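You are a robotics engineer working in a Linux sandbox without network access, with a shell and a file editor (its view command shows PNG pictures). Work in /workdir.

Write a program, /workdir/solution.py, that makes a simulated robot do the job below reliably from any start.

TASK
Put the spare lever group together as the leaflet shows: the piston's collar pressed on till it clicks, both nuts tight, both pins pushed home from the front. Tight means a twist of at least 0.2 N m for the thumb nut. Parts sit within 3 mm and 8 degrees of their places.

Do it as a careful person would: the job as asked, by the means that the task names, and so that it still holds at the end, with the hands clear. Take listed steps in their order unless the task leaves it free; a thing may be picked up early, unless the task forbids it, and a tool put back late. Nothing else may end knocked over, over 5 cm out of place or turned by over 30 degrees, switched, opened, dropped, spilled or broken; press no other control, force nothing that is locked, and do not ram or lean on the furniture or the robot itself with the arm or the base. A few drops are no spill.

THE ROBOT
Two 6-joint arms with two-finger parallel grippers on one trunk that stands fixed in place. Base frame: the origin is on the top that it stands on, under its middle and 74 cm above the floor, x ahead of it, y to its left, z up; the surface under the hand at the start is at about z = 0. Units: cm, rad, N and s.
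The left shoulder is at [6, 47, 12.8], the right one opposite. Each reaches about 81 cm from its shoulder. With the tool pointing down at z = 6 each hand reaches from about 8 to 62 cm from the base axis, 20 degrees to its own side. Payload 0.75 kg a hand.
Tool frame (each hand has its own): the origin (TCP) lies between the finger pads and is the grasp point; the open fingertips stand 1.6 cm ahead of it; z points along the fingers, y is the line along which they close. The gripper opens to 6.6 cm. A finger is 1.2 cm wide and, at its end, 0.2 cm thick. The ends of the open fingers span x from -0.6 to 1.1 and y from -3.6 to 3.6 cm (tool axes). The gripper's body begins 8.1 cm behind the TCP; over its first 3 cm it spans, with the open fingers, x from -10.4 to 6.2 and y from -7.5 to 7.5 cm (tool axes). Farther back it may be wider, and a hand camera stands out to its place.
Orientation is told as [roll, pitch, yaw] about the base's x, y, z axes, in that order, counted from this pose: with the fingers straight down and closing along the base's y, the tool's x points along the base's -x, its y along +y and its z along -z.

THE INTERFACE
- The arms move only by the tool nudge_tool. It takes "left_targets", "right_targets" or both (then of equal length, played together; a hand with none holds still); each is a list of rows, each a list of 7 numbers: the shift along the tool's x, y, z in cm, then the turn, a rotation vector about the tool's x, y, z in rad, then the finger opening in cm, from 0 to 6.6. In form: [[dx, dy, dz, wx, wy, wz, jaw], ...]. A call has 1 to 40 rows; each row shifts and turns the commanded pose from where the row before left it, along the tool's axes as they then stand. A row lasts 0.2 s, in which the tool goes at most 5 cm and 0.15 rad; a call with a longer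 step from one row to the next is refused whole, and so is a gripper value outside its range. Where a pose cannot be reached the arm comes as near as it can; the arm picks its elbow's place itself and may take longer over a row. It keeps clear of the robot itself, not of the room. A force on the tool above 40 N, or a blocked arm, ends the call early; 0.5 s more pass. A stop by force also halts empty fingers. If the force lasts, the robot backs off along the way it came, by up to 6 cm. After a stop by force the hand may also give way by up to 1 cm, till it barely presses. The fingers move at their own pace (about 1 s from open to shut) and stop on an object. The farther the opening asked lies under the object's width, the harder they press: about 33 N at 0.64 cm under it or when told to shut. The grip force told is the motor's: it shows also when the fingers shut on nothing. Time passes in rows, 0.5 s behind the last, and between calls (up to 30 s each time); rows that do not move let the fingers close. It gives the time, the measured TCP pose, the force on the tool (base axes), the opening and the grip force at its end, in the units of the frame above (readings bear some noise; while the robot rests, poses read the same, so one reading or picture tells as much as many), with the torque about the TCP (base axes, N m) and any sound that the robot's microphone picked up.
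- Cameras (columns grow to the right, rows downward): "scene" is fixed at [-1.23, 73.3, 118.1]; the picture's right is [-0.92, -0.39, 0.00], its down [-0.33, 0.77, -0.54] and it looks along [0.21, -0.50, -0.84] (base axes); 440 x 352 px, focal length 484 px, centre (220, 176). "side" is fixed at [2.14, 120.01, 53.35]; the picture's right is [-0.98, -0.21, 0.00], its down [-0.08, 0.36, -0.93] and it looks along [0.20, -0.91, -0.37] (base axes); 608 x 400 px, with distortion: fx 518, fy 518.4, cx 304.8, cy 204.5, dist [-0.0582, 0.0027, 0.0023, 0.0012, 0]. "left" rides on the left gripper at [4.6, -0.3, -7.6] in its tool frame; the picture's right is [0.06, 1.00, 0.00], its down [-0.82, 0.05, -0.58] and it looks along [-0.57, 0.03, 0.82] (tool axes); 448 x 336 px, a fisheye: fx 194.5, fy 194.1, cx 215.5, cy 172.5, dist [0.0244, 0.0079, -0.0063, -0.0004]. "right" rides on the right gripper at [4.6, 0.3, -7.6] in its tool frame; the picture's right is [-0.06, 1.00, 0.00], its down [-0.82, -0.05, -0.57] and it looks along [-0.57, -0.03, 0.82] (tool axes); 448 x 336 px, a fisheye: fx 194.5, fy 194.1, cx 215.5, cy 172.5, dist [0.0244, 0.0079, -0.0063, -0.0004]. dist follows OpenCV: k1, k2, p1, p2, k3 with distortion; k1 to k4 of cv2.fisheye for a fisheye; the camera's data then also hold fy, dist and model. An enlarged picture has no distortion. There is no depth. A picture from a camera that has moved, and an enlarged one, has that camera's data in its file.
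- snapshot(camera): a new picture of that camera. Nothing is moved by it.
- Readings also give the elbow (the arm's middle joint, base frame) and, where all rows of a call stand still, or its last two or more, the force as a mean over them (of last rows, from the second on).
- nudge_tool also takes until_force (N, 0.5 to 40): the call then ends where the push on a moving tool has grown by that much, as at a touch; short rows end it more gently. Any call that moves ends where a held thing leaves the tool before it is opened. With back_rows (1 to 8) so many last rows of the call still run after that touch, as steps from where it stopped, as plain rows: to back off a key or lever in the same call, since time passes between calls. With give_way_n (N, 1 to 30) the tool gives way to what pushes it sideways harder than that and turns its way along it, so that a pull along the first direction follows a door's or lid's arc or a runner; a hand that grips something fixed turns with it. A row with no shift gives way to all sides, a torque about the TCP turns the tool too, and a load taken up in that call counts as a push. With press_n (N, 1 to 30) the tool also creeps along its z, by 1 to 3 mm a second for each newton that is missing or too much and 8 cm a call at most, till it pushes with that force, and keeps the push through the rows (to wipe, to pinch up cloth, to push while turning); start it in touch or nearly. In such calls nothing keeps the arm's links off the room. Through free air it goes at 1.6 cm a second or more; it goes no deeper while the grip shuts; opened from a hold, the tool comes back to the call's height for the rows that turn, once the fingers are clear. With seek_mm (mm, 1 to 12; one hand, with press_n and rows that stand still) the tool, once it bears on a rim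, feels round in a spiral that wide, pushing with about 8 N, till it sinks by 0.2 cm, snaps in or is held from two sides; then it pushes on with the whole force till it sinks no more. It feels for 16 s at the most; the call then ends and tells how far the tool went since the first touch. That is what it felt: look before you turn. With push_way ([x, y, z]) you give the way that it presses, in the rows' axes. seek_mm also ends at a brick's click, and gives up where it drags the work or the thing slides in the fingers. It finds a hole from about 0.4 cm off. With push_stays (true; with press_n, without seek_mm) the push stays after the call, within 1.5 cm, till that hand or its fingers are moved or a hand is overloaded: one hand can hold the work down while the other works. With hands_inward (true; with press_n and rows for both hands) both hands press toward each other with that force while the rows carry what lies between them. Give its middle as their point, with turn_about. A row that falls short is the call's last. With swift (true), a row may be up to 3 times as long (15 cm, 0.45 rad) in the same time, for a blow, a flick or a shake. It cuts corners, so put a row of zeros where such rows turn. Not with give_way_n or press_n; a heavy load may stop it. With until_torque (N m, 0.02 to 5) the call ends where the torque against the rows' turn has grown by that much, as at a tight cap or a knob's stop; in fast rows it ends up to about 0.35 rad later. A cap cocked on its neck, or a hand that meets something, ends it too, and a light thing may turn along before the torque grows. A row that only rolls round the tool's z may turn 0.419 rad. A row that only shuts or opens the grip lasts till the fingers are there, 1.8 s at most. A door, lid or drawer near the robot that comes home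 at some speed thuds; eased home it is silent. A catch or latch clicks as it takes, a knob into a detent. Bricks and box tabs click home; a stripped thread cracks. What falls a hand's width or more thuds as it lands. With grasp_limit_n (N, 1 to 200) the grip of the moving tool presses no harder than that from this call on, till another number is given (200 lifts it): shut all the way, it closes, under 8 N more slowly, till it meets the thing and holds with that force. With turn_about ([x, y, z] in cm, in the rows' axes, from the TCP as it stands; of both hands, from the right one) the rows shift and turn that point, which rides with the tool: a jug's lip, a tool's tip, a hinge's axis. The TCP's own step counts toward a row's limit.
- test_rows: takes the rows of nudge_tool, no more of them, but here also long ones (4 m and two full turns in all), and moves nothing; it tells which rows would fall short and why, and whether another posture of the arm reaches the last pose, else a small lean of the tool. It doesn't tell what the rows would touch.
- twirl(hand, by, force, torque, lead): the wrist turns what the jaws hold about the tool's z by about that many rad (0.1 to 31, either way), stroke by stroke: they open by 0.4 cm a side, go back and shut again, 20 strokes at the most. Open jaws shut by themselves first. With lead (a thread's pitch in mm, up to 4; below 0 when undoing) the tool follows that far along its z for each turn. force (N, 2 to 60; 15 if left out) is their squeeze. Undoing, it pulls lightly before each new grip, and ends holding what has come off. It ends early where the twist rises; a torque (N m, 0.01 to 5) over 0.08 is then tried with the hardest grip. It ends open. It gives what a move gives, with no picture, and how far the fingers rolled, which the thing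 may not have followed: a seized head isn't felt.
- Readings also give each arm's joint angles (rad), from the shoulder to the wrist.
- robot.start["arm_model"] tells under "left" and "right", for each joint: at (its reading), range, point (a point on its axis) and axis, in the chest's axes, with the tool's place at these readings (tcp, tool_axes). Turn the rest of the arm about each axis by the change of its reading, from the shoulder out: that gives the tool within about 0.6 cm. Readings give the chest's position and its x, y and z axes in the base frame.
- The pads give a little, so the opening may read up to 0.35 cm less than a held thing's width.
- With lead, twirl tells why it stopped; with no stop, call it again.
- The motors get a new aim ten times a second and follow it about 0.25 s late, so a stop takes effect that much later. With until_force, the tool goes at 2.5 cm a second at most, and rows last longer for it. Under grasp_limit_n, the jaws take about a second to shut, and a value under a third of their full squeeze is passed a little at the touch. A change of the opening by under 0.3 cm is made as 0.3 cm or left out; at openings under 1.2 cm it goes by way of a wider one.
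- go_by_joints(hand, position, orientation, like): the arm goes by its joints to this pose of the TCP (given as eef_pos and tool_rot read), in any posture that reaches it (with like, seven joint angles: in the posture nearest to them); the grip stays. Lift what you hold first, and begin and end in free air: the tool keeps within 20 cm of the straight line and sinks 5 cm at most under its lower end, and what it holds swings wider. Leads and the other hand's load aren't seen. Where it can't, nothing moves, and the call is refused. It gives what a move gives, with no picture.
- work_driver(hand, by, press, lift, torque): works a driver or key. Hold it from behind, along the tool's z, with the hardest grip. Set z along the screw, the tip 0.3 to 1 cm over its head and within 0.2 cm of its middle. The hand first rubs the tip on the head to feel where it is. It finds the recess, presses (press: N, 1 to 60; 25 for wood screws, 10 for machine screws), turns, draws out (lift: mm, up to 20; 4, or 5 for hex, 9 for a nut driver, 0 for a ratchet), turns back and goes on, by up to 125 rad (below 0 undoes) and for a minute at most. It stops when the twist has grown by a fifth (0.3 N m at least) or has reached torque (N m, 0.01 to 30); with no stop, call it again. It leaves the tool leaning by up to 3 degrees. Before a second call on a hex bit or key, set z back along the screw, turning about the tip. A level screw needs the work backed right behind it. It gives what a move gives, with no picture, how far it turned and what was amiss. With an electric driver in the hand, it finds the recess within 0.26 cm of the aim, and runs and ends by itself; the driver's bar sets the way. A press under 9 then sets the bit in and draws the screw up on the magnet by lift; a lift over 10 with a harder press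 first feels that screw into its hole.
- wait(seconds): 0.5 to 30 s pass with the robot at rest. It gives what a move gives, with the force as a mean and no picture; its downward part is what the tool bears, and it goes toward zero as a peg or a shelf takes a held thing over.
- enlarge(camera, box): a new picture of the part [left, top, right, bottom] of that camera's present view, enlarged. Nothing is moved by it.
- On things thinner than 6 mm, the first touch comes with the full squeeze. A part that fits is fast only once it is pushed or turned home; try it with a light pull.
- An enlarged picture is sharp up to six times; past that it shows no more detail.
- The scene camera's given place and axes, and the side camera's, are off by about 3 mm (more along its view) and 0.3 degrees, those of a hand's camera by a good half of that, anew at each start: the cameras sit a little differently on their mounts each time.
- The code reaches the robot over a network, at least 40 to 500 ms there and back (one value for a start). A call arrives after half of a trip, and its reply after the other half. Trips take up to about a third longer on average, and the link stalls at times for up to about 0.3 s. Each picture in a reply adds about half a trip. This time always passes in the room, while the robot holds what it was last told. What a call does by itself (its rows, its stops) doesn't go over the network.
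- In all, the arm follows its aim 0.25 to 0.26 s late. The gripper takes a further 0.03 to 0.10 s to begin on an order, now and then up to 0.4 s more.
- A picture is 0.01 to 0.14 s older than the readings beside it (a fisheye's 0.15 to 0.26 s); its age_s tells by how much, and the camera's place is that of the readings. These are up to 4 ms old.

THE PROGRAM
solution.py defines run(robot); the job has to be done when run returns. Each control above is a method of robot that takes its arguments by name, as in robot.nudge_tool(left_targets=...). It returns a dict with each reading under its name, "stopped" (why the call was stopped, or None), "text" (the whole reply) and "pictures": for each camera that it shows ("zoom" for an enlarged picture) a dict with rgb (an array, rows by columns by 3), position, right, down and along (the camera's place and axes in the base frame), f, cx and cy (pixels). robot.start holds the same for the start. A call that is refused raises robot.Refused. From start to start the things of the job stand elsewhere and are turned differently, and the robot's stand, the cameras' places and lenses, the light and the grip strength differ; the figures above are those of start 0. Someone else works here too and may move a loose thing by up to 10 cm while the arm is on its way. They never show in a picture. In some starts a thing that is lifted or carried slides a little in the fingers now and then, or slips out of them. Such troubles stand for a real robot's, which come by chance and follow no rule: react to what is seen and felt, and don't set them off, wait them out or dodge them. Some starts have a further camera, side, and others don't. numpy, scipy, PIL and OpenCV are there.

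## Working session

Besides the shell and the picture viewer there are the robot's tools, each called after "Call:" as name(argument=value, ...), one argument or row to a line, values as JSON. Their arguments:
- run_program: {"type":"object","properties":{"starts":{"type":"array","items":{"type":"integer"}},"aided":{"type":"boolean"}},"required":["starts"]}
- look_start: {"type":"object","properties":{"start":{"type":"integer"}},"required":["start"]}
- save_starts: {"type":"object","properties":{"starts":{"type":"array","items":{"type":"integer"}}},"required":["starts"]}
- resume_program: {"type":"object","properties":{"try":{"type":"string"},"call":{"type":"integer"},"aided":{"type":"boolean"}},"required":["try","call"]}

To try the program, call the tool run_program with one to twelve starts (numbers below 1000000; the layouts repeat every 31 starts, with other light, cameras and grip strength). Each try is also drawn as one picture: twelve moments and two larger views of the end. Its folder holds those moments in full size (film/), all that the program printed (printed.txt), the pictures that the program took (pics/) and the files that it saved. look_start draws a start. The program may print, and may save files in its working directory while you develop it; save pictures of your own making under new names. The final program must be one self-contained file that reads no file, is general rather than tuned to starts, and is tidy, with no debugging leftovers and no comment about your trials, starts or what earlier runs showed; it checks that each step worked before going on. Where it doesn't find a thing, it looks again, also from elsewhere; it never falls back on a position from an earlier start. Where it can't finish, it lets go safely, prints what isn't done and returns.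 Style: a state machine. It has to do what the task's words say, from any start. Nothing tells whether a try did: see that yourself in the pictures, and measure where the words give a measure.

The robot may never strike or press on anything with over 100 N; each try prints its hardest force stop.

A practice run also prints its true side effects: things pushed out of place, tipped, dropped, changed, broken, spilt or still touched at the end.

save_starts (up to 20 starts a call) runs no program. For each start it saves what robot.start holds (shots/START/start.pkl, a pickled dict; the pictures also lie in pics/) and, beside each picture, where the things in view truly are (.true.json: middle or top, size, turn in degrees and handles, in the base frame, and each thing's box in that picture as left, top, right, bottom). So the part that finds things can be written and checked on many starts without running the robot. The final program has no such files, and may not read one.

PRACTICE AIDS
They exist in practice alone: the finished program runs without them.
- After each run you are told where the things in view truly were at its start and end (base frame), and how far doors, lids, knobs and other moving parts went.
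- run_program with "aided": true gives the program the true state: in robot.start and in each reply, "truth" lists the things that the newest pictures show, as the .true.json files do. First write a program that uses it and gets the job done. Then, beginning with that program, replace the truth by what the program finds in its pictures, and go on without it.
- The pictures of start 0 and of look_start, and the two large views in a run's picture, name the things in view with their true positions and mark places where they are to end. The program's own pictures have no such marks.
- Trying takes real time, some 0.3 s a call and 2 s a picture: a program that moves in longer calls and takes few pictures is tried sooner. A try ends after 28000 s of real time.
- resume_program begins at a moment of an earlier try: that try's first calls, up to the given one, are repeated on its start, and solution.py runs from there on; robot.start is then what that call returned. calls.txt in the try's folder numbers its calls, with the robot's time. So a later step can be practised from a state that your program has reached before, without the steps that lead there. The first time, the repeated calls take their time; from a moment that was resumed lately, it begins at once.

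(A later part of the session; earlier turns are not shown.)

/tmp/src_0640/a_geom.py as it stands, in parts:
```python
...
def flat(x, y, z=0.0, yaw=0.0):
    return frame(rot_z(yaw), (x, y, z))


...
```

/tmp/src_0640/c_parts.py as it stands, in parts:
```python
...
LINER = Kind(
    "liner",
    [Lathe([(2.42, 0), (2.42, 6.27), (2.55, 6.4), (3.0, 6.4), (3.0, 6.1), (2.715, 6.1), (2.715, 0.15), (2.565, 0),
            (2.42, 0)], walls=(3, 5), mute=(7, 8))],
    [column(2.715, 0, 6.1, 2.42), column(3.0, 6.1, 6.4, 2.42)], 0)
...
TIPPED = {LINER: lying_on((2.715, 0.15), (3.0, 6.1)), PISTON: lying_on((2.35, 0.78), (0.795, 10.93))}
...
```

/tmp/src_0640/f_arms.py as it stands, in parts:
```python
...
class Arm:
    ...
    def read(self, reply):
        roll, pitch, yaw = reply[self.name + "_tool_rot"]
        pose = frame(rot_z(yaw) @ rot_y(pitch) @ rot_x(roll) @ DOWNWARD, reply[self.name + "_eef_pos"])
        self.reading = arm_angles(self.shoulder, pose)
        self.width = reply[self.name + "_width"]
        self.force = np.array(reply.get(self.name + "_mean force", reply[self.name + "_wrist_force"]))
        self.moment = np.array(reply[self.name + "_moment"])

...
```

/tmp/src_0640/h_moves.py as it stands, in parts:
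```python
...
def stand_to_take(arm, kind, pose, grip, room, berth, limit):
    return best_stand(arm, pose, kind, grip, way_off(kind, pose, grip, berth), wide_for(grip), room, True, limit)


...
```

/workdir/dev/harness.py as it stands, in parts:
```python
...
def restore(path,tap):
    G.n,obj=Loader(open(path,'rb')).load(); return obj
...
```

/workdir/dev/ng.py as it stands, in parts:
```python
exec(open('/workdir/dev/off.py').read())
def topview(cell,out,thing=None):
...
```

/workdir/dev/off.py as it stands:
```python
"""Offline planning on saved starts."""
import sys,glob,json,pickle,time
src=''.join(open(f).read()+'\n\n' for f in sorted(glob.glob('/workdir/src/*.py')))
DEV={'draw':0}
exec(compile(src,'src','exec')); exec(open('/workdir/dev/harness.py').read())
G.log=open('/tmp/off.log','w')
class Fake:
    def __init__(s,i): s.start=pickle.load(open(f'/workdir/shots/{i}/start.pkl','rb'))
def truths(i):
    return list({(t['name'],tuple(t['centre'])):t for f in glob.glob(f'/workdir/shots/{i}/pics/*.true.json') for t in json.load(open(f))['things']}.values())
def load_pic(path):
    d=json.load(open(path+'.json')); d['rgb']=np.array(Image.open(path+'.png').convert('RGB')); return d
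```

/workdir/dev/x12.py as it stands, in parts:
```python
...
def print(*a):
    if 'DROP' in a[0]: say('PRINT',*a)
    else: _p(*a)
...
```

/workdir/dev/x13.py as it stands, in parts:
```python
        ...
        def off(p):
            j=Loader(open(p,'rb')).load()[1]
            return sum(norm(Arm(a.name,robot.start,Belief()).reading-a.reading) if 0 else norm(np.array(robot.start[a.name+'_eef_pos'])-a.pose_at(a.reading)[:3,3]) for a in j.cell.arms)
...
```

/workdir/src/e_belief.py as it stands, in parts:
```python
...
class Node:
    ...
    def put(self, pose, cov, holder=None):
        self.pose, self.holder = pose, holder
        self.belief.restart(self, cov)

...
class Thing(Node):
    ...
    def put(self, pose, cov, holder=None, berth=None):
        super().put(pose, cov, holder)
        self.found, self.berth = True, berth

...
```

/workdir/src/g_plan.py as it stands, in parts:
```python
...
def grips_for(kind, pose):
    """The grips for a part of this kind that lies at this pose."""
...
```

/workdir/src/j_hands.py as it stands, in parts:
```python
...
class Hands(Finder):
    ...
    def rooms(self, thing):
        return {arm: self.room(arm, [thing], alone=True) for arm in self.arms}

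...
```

View /tmp/m.png

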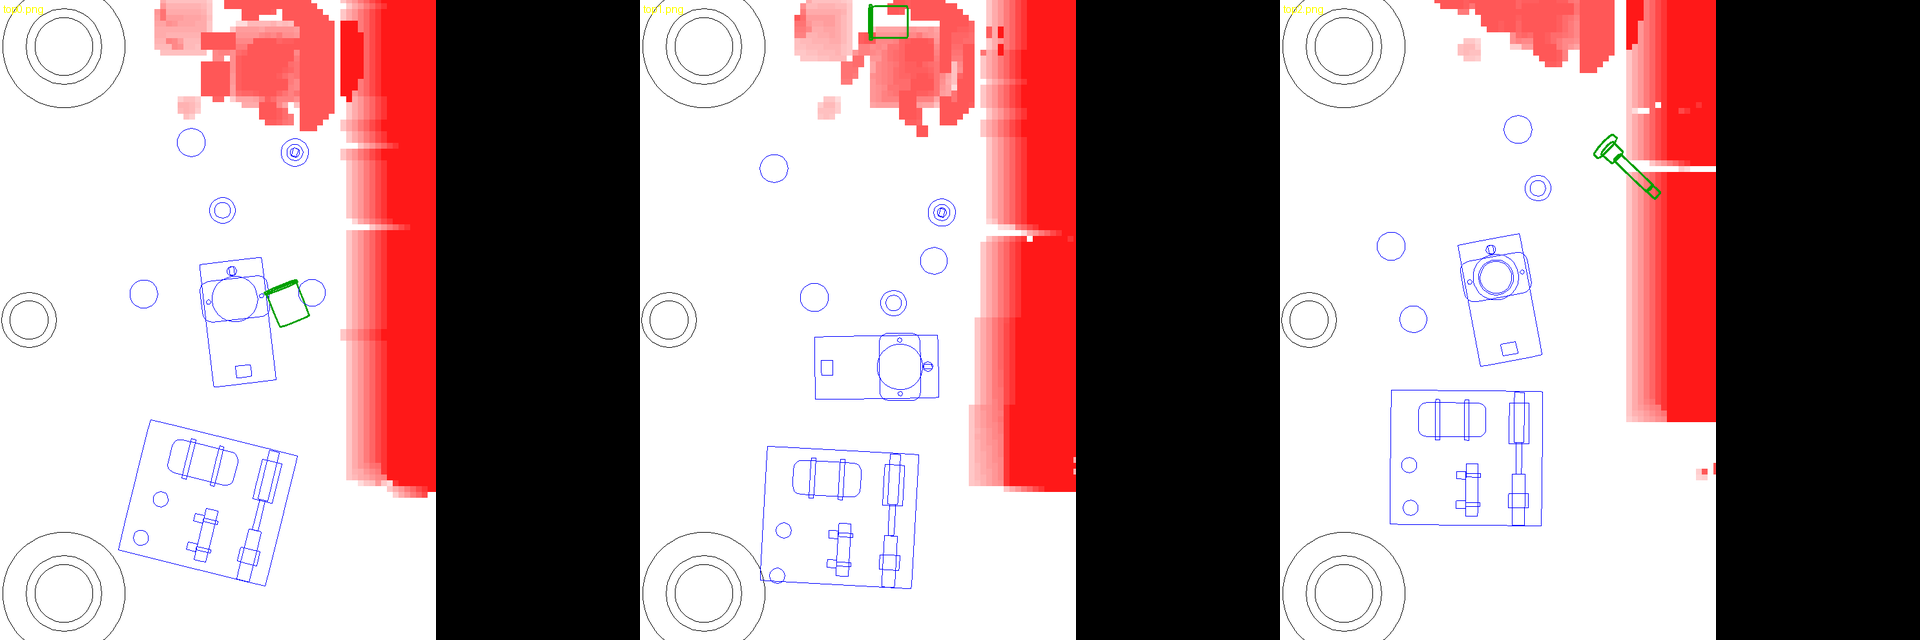

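```bash
cd /workdir && awk '$1>=226 && $1<=256' runs/068_start244/log.txt | grep -av "rate \|settled\|CHECKPOINT" | cut -c1-210 | tail -52; echo; awk '$1>=497 && $1<=545' runs/069_start253/log.txt | grep -av "rate \|settled\|CHECKPOINT" | cut -c1-210 | tail -32
```

```text
 242  314.7  PRINT Trouble while trying to put the liner in: the left arm stopped in row 11 (left hand): the held thing left the tool; the commanded pose is now the measured one
 242  314.7  STATE recover | put the liner in | real 452 cpu 72
 242  314.7  check_load(left,_)
 243  315.9   . nudge l 3  pos [11.07 10.6   5.88] F [-0.3 -0.2  0.3] M [ 0.03  0.   -0.06] w 0.0 21.8  
 243  315.9  retreat(left)
 244  317.2   . nudge l 3 {'grasp_limit_n': 200} pos [11.11 10.63  5.86] F [ 0.6  0.5 -1.4] M [ 0.01  0.09 -0.03] w 0.8 0.1  
 244  317.2   withdraw(left,_)
 245  319.0    . nudge l 6  pos [11.1  10.69  9.18] F [-1.   1.1 -5.2] M [-0.19 -0.02  0.09] w 0.8 0.1  
 245  319.0  check_load(right,_)
 245  319.0  retreat(right)
 245  319.0  STATE search | put the liner in | real 453 cpu 72
 245  319.0  search()
 246  321.4   . nudge l 3  pos [11.07 10.74  9.22] F [-1.6  3.4  0.4] M [-0.11 -0.08  0.06] w 6.59 0.1  
 246  321.4   search_with(left)
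 247  321.4    seen_at_haunt(left,collar)
 248  321.4       see collar OK score 0.90 n 441 chi 18.2 off [ 0.72 -0.6  -0.17] [0.2 0.1 0.2] sd 0.23 err [ 0.4  -0.18  0.  ] tilt 0.0/0 yaw 14.5/-28.0 cpu 0.1
 248  321.4     -> True
 248  321.4  STATE fetch | put the liner in | real 455 cpu 72
 248  321.4  take(liner,_)
 249  325.6   . nudge l 1  pos [11.08 10.69  9.26] F [-1.7  2.1 -0.3] M [-0.07 -0.04  0.05] w 6.59 0.0  
 249  325.6   approach(left,_)
 249  325.6    park(right)
 249  325.6    travel(left,_,_)
 250  329.6     . nudge l 17  pos [31.56  9.42 18.17] F [-9.1  7.4 -2.6] M [ 0.01 -0.12  0.15] w 6.59 0.1  
 250  329.6     check_table(left)
 252  331.1     . nudge l 4  pos [31.49  9.32 12.54] F [ 2.3 -1.7  4.3] M [ 0.06  0.13 -0.09] w 6.59 0.0  
 252  331.1   sight(left,liner)
 253  331.1      see liner REJECTED score 0.35 n 433 chi 20.2 off [-0.77  0.12  0.28] [-0.  -0.4  0.7] sd 0.20 err [0.31 1.76 0.05] tilt 87.4/87 yaw 89.6/90.0 cpu 0.2
 254  331.1      see liner OK score 0.72 n 441 chi 7.7 off [-1.33  0.14  0.89] [0.  0.2 0.9] sd 1.02 err [0.4  0.11 0.04] tilt 87.3/87 yaw 88.9/90.0 cpu 0.3
 255  335.0   . nudge l 10  pos [32.1   8.03  8.65] F [ 2.5 -0.5  1.9] M [-0.1   0.   -0.02] w 6.58 0.2 ['stops so far: 1, the hardest at 40 N', 'stopped in row 10 (left hand): the force on the tool passed its 
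 255  335.0  TRACE play < drive < step < settle < settle < take < fetch
 255  335.0  PRINT Trouble while trying to put the liner in: the left arm stopped in row 10 (left hand): the force on the tool passed its limit at 40 N (the readings are from after the stop); the commanded pose
 255  335.0  STATE recover | put the liner in | real 468 cpu 76
 255  335.0  check_load(left,_)
 255  335.0  retreat(left)
 255  335.0   withdraw(left,_)
 256  339.8    . nudge l 21  pos [32.2   8.06 22.16] F [-1.3  1.5 -5.1] M [-0.08 -0.1   0.1 ] w 6.59 0.1 ['stops so far: 1, the hardest at 40 N'] 
 256  339.8  check_load(right,_)
 256  339.8  retreat(right)
 256  339.8  STATE fetch | put the liner in | real 469 cpu 76
 256  339.8  STATE make_room | put the liner in | real 494 cpu 91
 256  339.8  TRACE make_room
 256  339.8  PRINT Trouble while trying to put the liner in: no grip for the liner
 256  339.8  STATE recover | put the liner in | real 494 cpu 91
 256  339.8  check_load(left,_)
 256  339.8  retreat(left)
 256  339.8  check_load(right,_)
 256  339.8  retreat(right)
 256  339.8  STATE give_up | put the liner in | real 494 cpu 91
 256  339.8  STATE finish | put the liner in | real 494 cpu 91
 256  339.8  park(left)
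 256  339.8   travel(left,_)

 534  745.6     -> False
 534  745.6    spot(scene,collar,_)
 535  745.6       see collar OK score 0.75 n 279 chi 0.2 off [-0.   -0.03 -0.02] [ 0.1  0.1 -0.1] sd 5.00 err [0.71 0.21 0.  ] tilt 0.0/0 yaw 0.0/-153.0 cpu 0.0
 535  745.6     -> True
 535  745.6  FELL collar found calls 11 [([31.7, -0.3, 0.8], 0, [-0.5, 7.6, 0.8])]
 535  745.6  STATE fetch | put the collar on | real 563 cpu 68
 535  745.6  take(collar,_)
 536  749.9   . nudge l 1  pos [24.77 46.29 30.77] F [1.4 1.7 0.4] M [ 0.02  0.   -0.03] w 4.1 0.0  
 536  749.9   approach(left,_)
 536  749.9    park(right)
 536  749.9     travel(right,_)
 537  755.8      . nudge r 26  pos [ 25.18 -48.2   30.03] F [5.8 1.4 3.7] M [-0.09 -0.23 -0.01] w 6.59 0.0  
 538  756.7      . nudge r 2  pos [ 25.2  -48.05  30.03] F [-2.9 -1.1 -4.3] M [ 0.03 -0.26  0.03] w 6.59 0.1  
 538  756.7    travel(left,_,_)
 539  763.0     . nudge l 28  pos [32.77  1.12 19.2 ] F [-4.7  7.  -1.4] M [ 0.19  0.05 -0.13] w 4.1 0.1  
 539  763.0     check_table(left)
 541  764.4     . nudge l 3  pos [32.72  0.79 15.35] F [ 2.8 -0.9  3.5] M [ 0.11  0.1  -0.16] w 4.1 0.0  
 541  764.4   sight(left,collar)
 542  764.4      see collar OK score 0.79 n 318 chi 3.2 off [ 0.02 -0.2  -0.07] [-0.2  0.  -0. ] sd 0.23 err [ 0.76  0.23 -0.  ] tilt 0.0/0 yaw 0.0/-153.0 cpu 0.2
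 543  767.5   . nudge l 15  pos [32.95  0.5  11.71] F [-5.5  7.6  3.1] M [-0.19 -0.22  0.16] w 4.03 0.0 ['stops so far: 1, the hardest at 55 N', 'stopped in row 11 (left hand): the force on the tool passed its 
 543  767.5  TRACE play < drive < step < settle < settle < take < fetch
 543  767.5  PRINT Trouble while trying to put the collar on: the left arm stopped in row 11 (left hand): the force on the tool passed its limit at 55 N (the readings are from after the stop); the commanded pos
 543  767.5  STATE recover | put the collar on | real 572 cpu 69
 543  767.5  check_load(left,_)
 543  767.5  retreat(left)
 544  768.9   . nudge l 3 {'grasp_limit_n': 200} pos [32.75  0.71 11.69] F [-5.9 11.5  3.1] M [-0.05 -0.05  0.22] w 4.64 0.0 ['stops so far: 1, the hardest at 55 N'] 
 544  768.9   withdraw(left,_)
 545  772.9    . nudge l 17  pos [32.65  0.96 22.03] F [ 0.2 -0.4 -3.6] M [-0.17 -0.07  0.15] w 4.81 0.0 ['stops so far: 1, the hardest at 55 N'] 
 545  772.9  check_load(right,_)
 545  772.9  retreat(right)
 545  772.9  STATE fetch | put the collar on | real 575 cpu 69
 545  772.9  take(collar,_)
```

```bash
cd /workdir && sed -n 1,38p src/f_arms.py | grep -n "=" | head -12; cat > dev/tp.py <<'E'
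exec(open('/workdir/dev/off.py').read())
job=restore('/workdir/runs/068_start243/ck_t108.pkl',None); cell=job.cell; thing=job.steps[0].thing
cell.arms[0].held=None
for xy in ((5.9,32.3),(6.8,-33.7),(8,30),(10,28),(14,36)):
  res=[]
  for yaw in np.arange(8)*math.pi/4:
    thing.put(flat(*xy,0,yaw)@TIPPED[LINER],np.eye(6)*1e-4); rooms=cell.rooms(thing)
    res.append(int(any(stand_to_take(a,LINER,thing.pose,g,r,None,9.0) for g in grips_for(LINER,thing.pose) for a,r in rooms.items())))
  print(xy,res)
E
python3 dev/tp.py; awk '$1>=108 && $1<=240' runs/068_start243/log.txt | grep -a "rate\|see liner\|search_with" | cut -c1-150 | head -50
```

```text
3:UPPER_ARM, ELBOW_SET, FOREARM, HAND = 30.585, 0.1961, 30.0, 19.97
4:JOINT_LOW = np.array([-2.9, -1.6, ELBOW_SET + 0.44, -2.9, 0.3, -2.9])
5:JOINT_HIGH = np.array([2.9, 1.14, 2.9, 2.9, 2.12, 2.9])
6:JOINT_SLACK = np.array([0.1, 0.06, 0.16, 0.1, 0.06, 0.1])  # what is left beyond the limits that plans keep to
7:ELBOW_OUTWARD, WRIST_FROM_WAIST = 11.0, 10.0
8:SHOULDER_LIFTS = 144.0  # kg cm
13:    waist = rot_z(q[0])
14:    forearm = waist @ rot_y(q[1] + q[2])
15:    elbow = shoulder + waist @ rot_y(q[1] + ELBOW_SET)[:, 2] * UPPER_ARM
16:    wrist = elbow + forearm[:, 2] * FOREARM
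17:    rolled = forearm @ rot_z(q[3])
18:    R = rolled @ rot_y(q[4]) @ rot_z(q[5])
(5.9, 32.3) [1, 0, 1, 0, 1, 1, 1, 1]
(6.8, -33.7) [1, 1, 1, 1, 1, 0, 0, 0]
(8, 30) [1, 1, 1, 1, 1, 1, 1, 1]
(10, 28) [1, 1, 1, 1, 1, 1, 1, 1]
(14, 36) [1, 1, 0, 0, 0, 1, 1, 1]
 112  148.8   search_with(left)
 114  148.8       see liner REJECTED score 0.01 n 265 chi 0.1 off [0.   0.01 0.02] [-0.1 -0.1 -0.1] sd 0.25 err [ 34.92 -11.43   0.37] tilt 0.1/87 yaw
 115  148.8       see liner REJECTED score 0.04 n 272 chi 4.0 off [ 1.46 -1.04 -0.77] [-0.2 -0.7 -0.5] sd 1.01 err [ 34.92 -11.43   0.37] tilt 0.1/87 
 116  148.8       see liner REJECTED score 0.02 n 339 chi 1.1 off [-0.09  0.18  0.12] [0.1 0.1 0.1] sd 0.25 err [26.13 -9.35  0.4 ] tilt 0.0/87 yaw -1
 117  148.8       see liner REJECTED score 0.07 n 363 chi 26.5 off [-2.42  2.93  2.1 ] [3.8 2.6 1.6] sd 1.01 err [26.13 -9.35  0.4 ] tilt 0.0/87 yaw -
 117  148.8   search_with(right)
 119  148.8        rate right liner [ 31.72 -35.13] 0.07 edges 0.13
 119  148.8        rate right liner [ 19.33 -35.02] 0.07 edges 0.13
 119  148.8        rate right liner [ 24.53 -35.07] 0.06 edges 0.12
 119  148.8        rate right liner [ 28.52 -35.1 ] 0.07 edges 0.14
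 119  148.8        rate right liner [ 21.73 -35.04] 0.07 edges 0.12
 119  148.8   search_with(scene)
 121  148.8       see liner REJECTED score 0.04 n 370 chi 2.2 off [ 0.   -0.28  0.16] [-0.2  0.   0. ] sd 0.24 err [ 34.92 -11.43   0.37] tilt 0.1/87 
 122  148.8       see liner REJECTED score 0.05 n 369 chi 1.4 off [-0.97  0.46 -0.5 ] [ 0.  -0.2  0.2] sd 1.01 err [ 34.92 -11.43   0.37] tilt 0.1/87 
 123  148.8       see liner REJECTED score 0.01 n 382 chi 0.6 off [-0.12  0.09 -0.07] [ 0.   0.1 -0.1] sd 0.24 err [26.13 -9.35  0.4 ] tilt 0.0/87 yaw
 124  148.8       see liner REJECTED score 0.05 n 377 chi 5.6 off [ 1.37 -1.38  1.37] [0.3 0.  0. ] sd 1.01 err [26.13 -9.35  0.4 ] tilt 0.0/87 yaw -1
 125  148.8        rate scene liner [ 18.69 -15.02] 0.09 edges 0.12
 125  148.8        rate scene liner [ 17.86 -18.21] 0.08 edges 0.11
 125  148.8        rate scene liner [ 17.84 -20.61] 0.10 edges 0.15
 125  148.8        rate scene liner [ 17.82 -23.01] 0.08 edges 0.14
 125  148.8        rate scene liner [ 17.79 -26.61] 0.10 edges 0.16
 125  148.8   search_with(side)
 127  148.8       see liner REJECTED score 0.08 n 333 chi 4.6 off [-0.08  0.27 -0.25] [-0.3  0.1 -0.4] sd 0.24 err [ 34.92 -11.43   0.37] tilt 0.1/87 
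 128  148.8       see liner REJECTED score 0.09 n 451 chi 16.6 off [ 3.6   0.23 -0.58] [ 2.7 -0.6  1.7] sd 1.01 err [ 34.92 -11.43   0.37] tilt 0.1/87
 129  148.8       see liner REJECTED score 0.12 n 448 chi 19.2 off [ 0.59  0.35 -0.19] [-1.  -0.2  0.8] sd 0.24 err [26.13 -9.35  0.4 ] tilt 0.0/87 ya
 130  148.8       see liner REJECTED score 0.14 n 451 chi 3.3 off [ 0.63  0.3  -0.53] [-1.2 -5.2 -0.5] sd 1.01 err [26.13 -9.35  0.4 ] tilt 0.0/87 yaw
 131  148.8        rate side liner [54.33 23.74] 0.25 edges 0.24
 131  148.8        rate side liner [48.25 21.79] 0.21 edges 0.21
 132  148.8        rate side liner [ 41.49 -15.21] 0.10 edges 0.14
 132  148.8        rate side liner [ 41.47 -17.61] 0.10 edges 0.13
 135  170.1   search_with(left)
 136  170.1   search_with(scene)
 138  170.1       see liner REJECTED score 0.09 n 370 chi 1.0 off [-0.13 -0.1   0.12] [-0.  -0.2  0.2] sd 0.24 err [ 34.92 -11.43   0.37] tilt 0.1/87 
 139  170.1       see liner REJECTED score 0.14 n 367 chi 9.7 off [-2.76  0.11 -0.2 ] [-1.4 -3.8 -1.2] sd 1.01 err [ 34.92 -11.43   0.37] tilt 0.1/87 
 140  170.1       see liner REJECTED score 0.03 n 380 chi 3.0 off [-0.01 -0.21  0.15] [-0.4  0.3 -0.3] sd 0.24 err [26.13 -9.35  0.4 ] tilt 0.0/87 yaw
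 141  170.1       see liner REJECTED score 0.09 n 378 chi 5.9 off [-1.73  1.14 -1.12] [-1.2 -0.2  0.2] sd 1.01 err [26.13 -9.35  0.4 ] tilt 0.0/87 yaw
 142  170.1        rate scene liner [ 18.69 -15.02] 0.10 edges 0.13
 142  170.1        rate scene liner [ 17.87 -17.81] 0.09 edges 0.12
 142  170.1        rate scene liner [ 37.09 -15.17] 0.10 edges 0.16
 142  170.1        rate scene liner [ 17.85 -20.21] 0.08 edges 0.14
 142  170.1        rate scene liner [ 17.83 -22.61] 0.08 edges 0.14
 142  170.1        rate scene liner [ 17.81 -25.01] 0.10 edges 0.16
 146  179.6   search_with(left)
 151  186.3   search_with(left)
 153  186.3       see liner REJECTED score 0.01 n 342 chi 0.3 off [-0.03 -0.01 -0.01] [0.1 0.2 0.1] sd 0.23 err [ 34.92 -11.43   0.37] tilt 0.1/87 yaw
 154  186.3       see liner REJECTED score 0.05 n 350 chi 7.6 off [0.45 2.12 1.48] [ 0.7 -1.1 -0.8] sd 1.01 err [ 34.92 -11.43   0.37] tilt 0.1/87 yaw
 155  186.3       see liner REJECTED score 0.02 n 310 chi 0.7 off [ 0.02 -0.12 -0.08] [-0.2 -0.1 -0.1] sd 0.22 err [26.13 -9.35  0.4 ] tilt 0.0/87 yaw
 156  186.3       see liner REJECTED score 0.08 n 180 chi 25.1 off [-1.05 -3.69 -2.59] [-2.9 -1.3 -1.2] sd 1.00 err [26.13 -9.35  0.4 ] tilt 0.0/87 ya
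 156  186.3   search_with(scene)
 158  186.3       see liner REJECTED score 0.08 n 371 chi 0.9 off [-0.16  0.04 -0.06] [-0.3 -0.  -0. ] sd 0.24 err [ 34.92 -11.43   0.37] tilt 0.1/87 
```

```bash
cd /workdir && ls && wc -l src/*.py && cat dev/build.py
```

```text
dev
pics
runs
shots
solution.py
src
start0
   116 src/a_geom.py
   152 src/b_shapes.py
   225 src/c_parts.py
   197 src/d_vision.py
   133 src/e_belief.py
   213 src/f_arms.py
   228 src/g_plan.py
   167 src/h_moves.py
   201 src/h_views.py
   216 src/i_cell.py
   216 src/i_find.py
   269 src/j_hands.py
   297 src/k_fit.py
   207 src/l_job.py
  2837 total
"""python3 dev/build.py [experiment.py] [KEY=value ...]: builds solution.py; with no arguments the clean one."""
import sys,glob
src=''.join(open(f).read().rstrip('\n')+'\n\n\n' for f in sorted(glob.glob('/workdir/src/*.py'))).rstrip('\n')+'\n'
args=sys.argv[1:]
if args:
    opts={a.split('=')[0]:eval(a.split('=',1)[1]) for a in args if '=' in a}
    src+='\nDEV = '+repr(opts)+'\n'+open('/workdir/dev/harness.py').read()
    for a in args:
        if a.endswith('.py'): src+='\n'+open('/workdir/dev/'+a).read()
open('/workdir/solution.py','w').write(src)
compile(src,'solution.py','exec'); print(len(src.splitlines()),'lines')
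```

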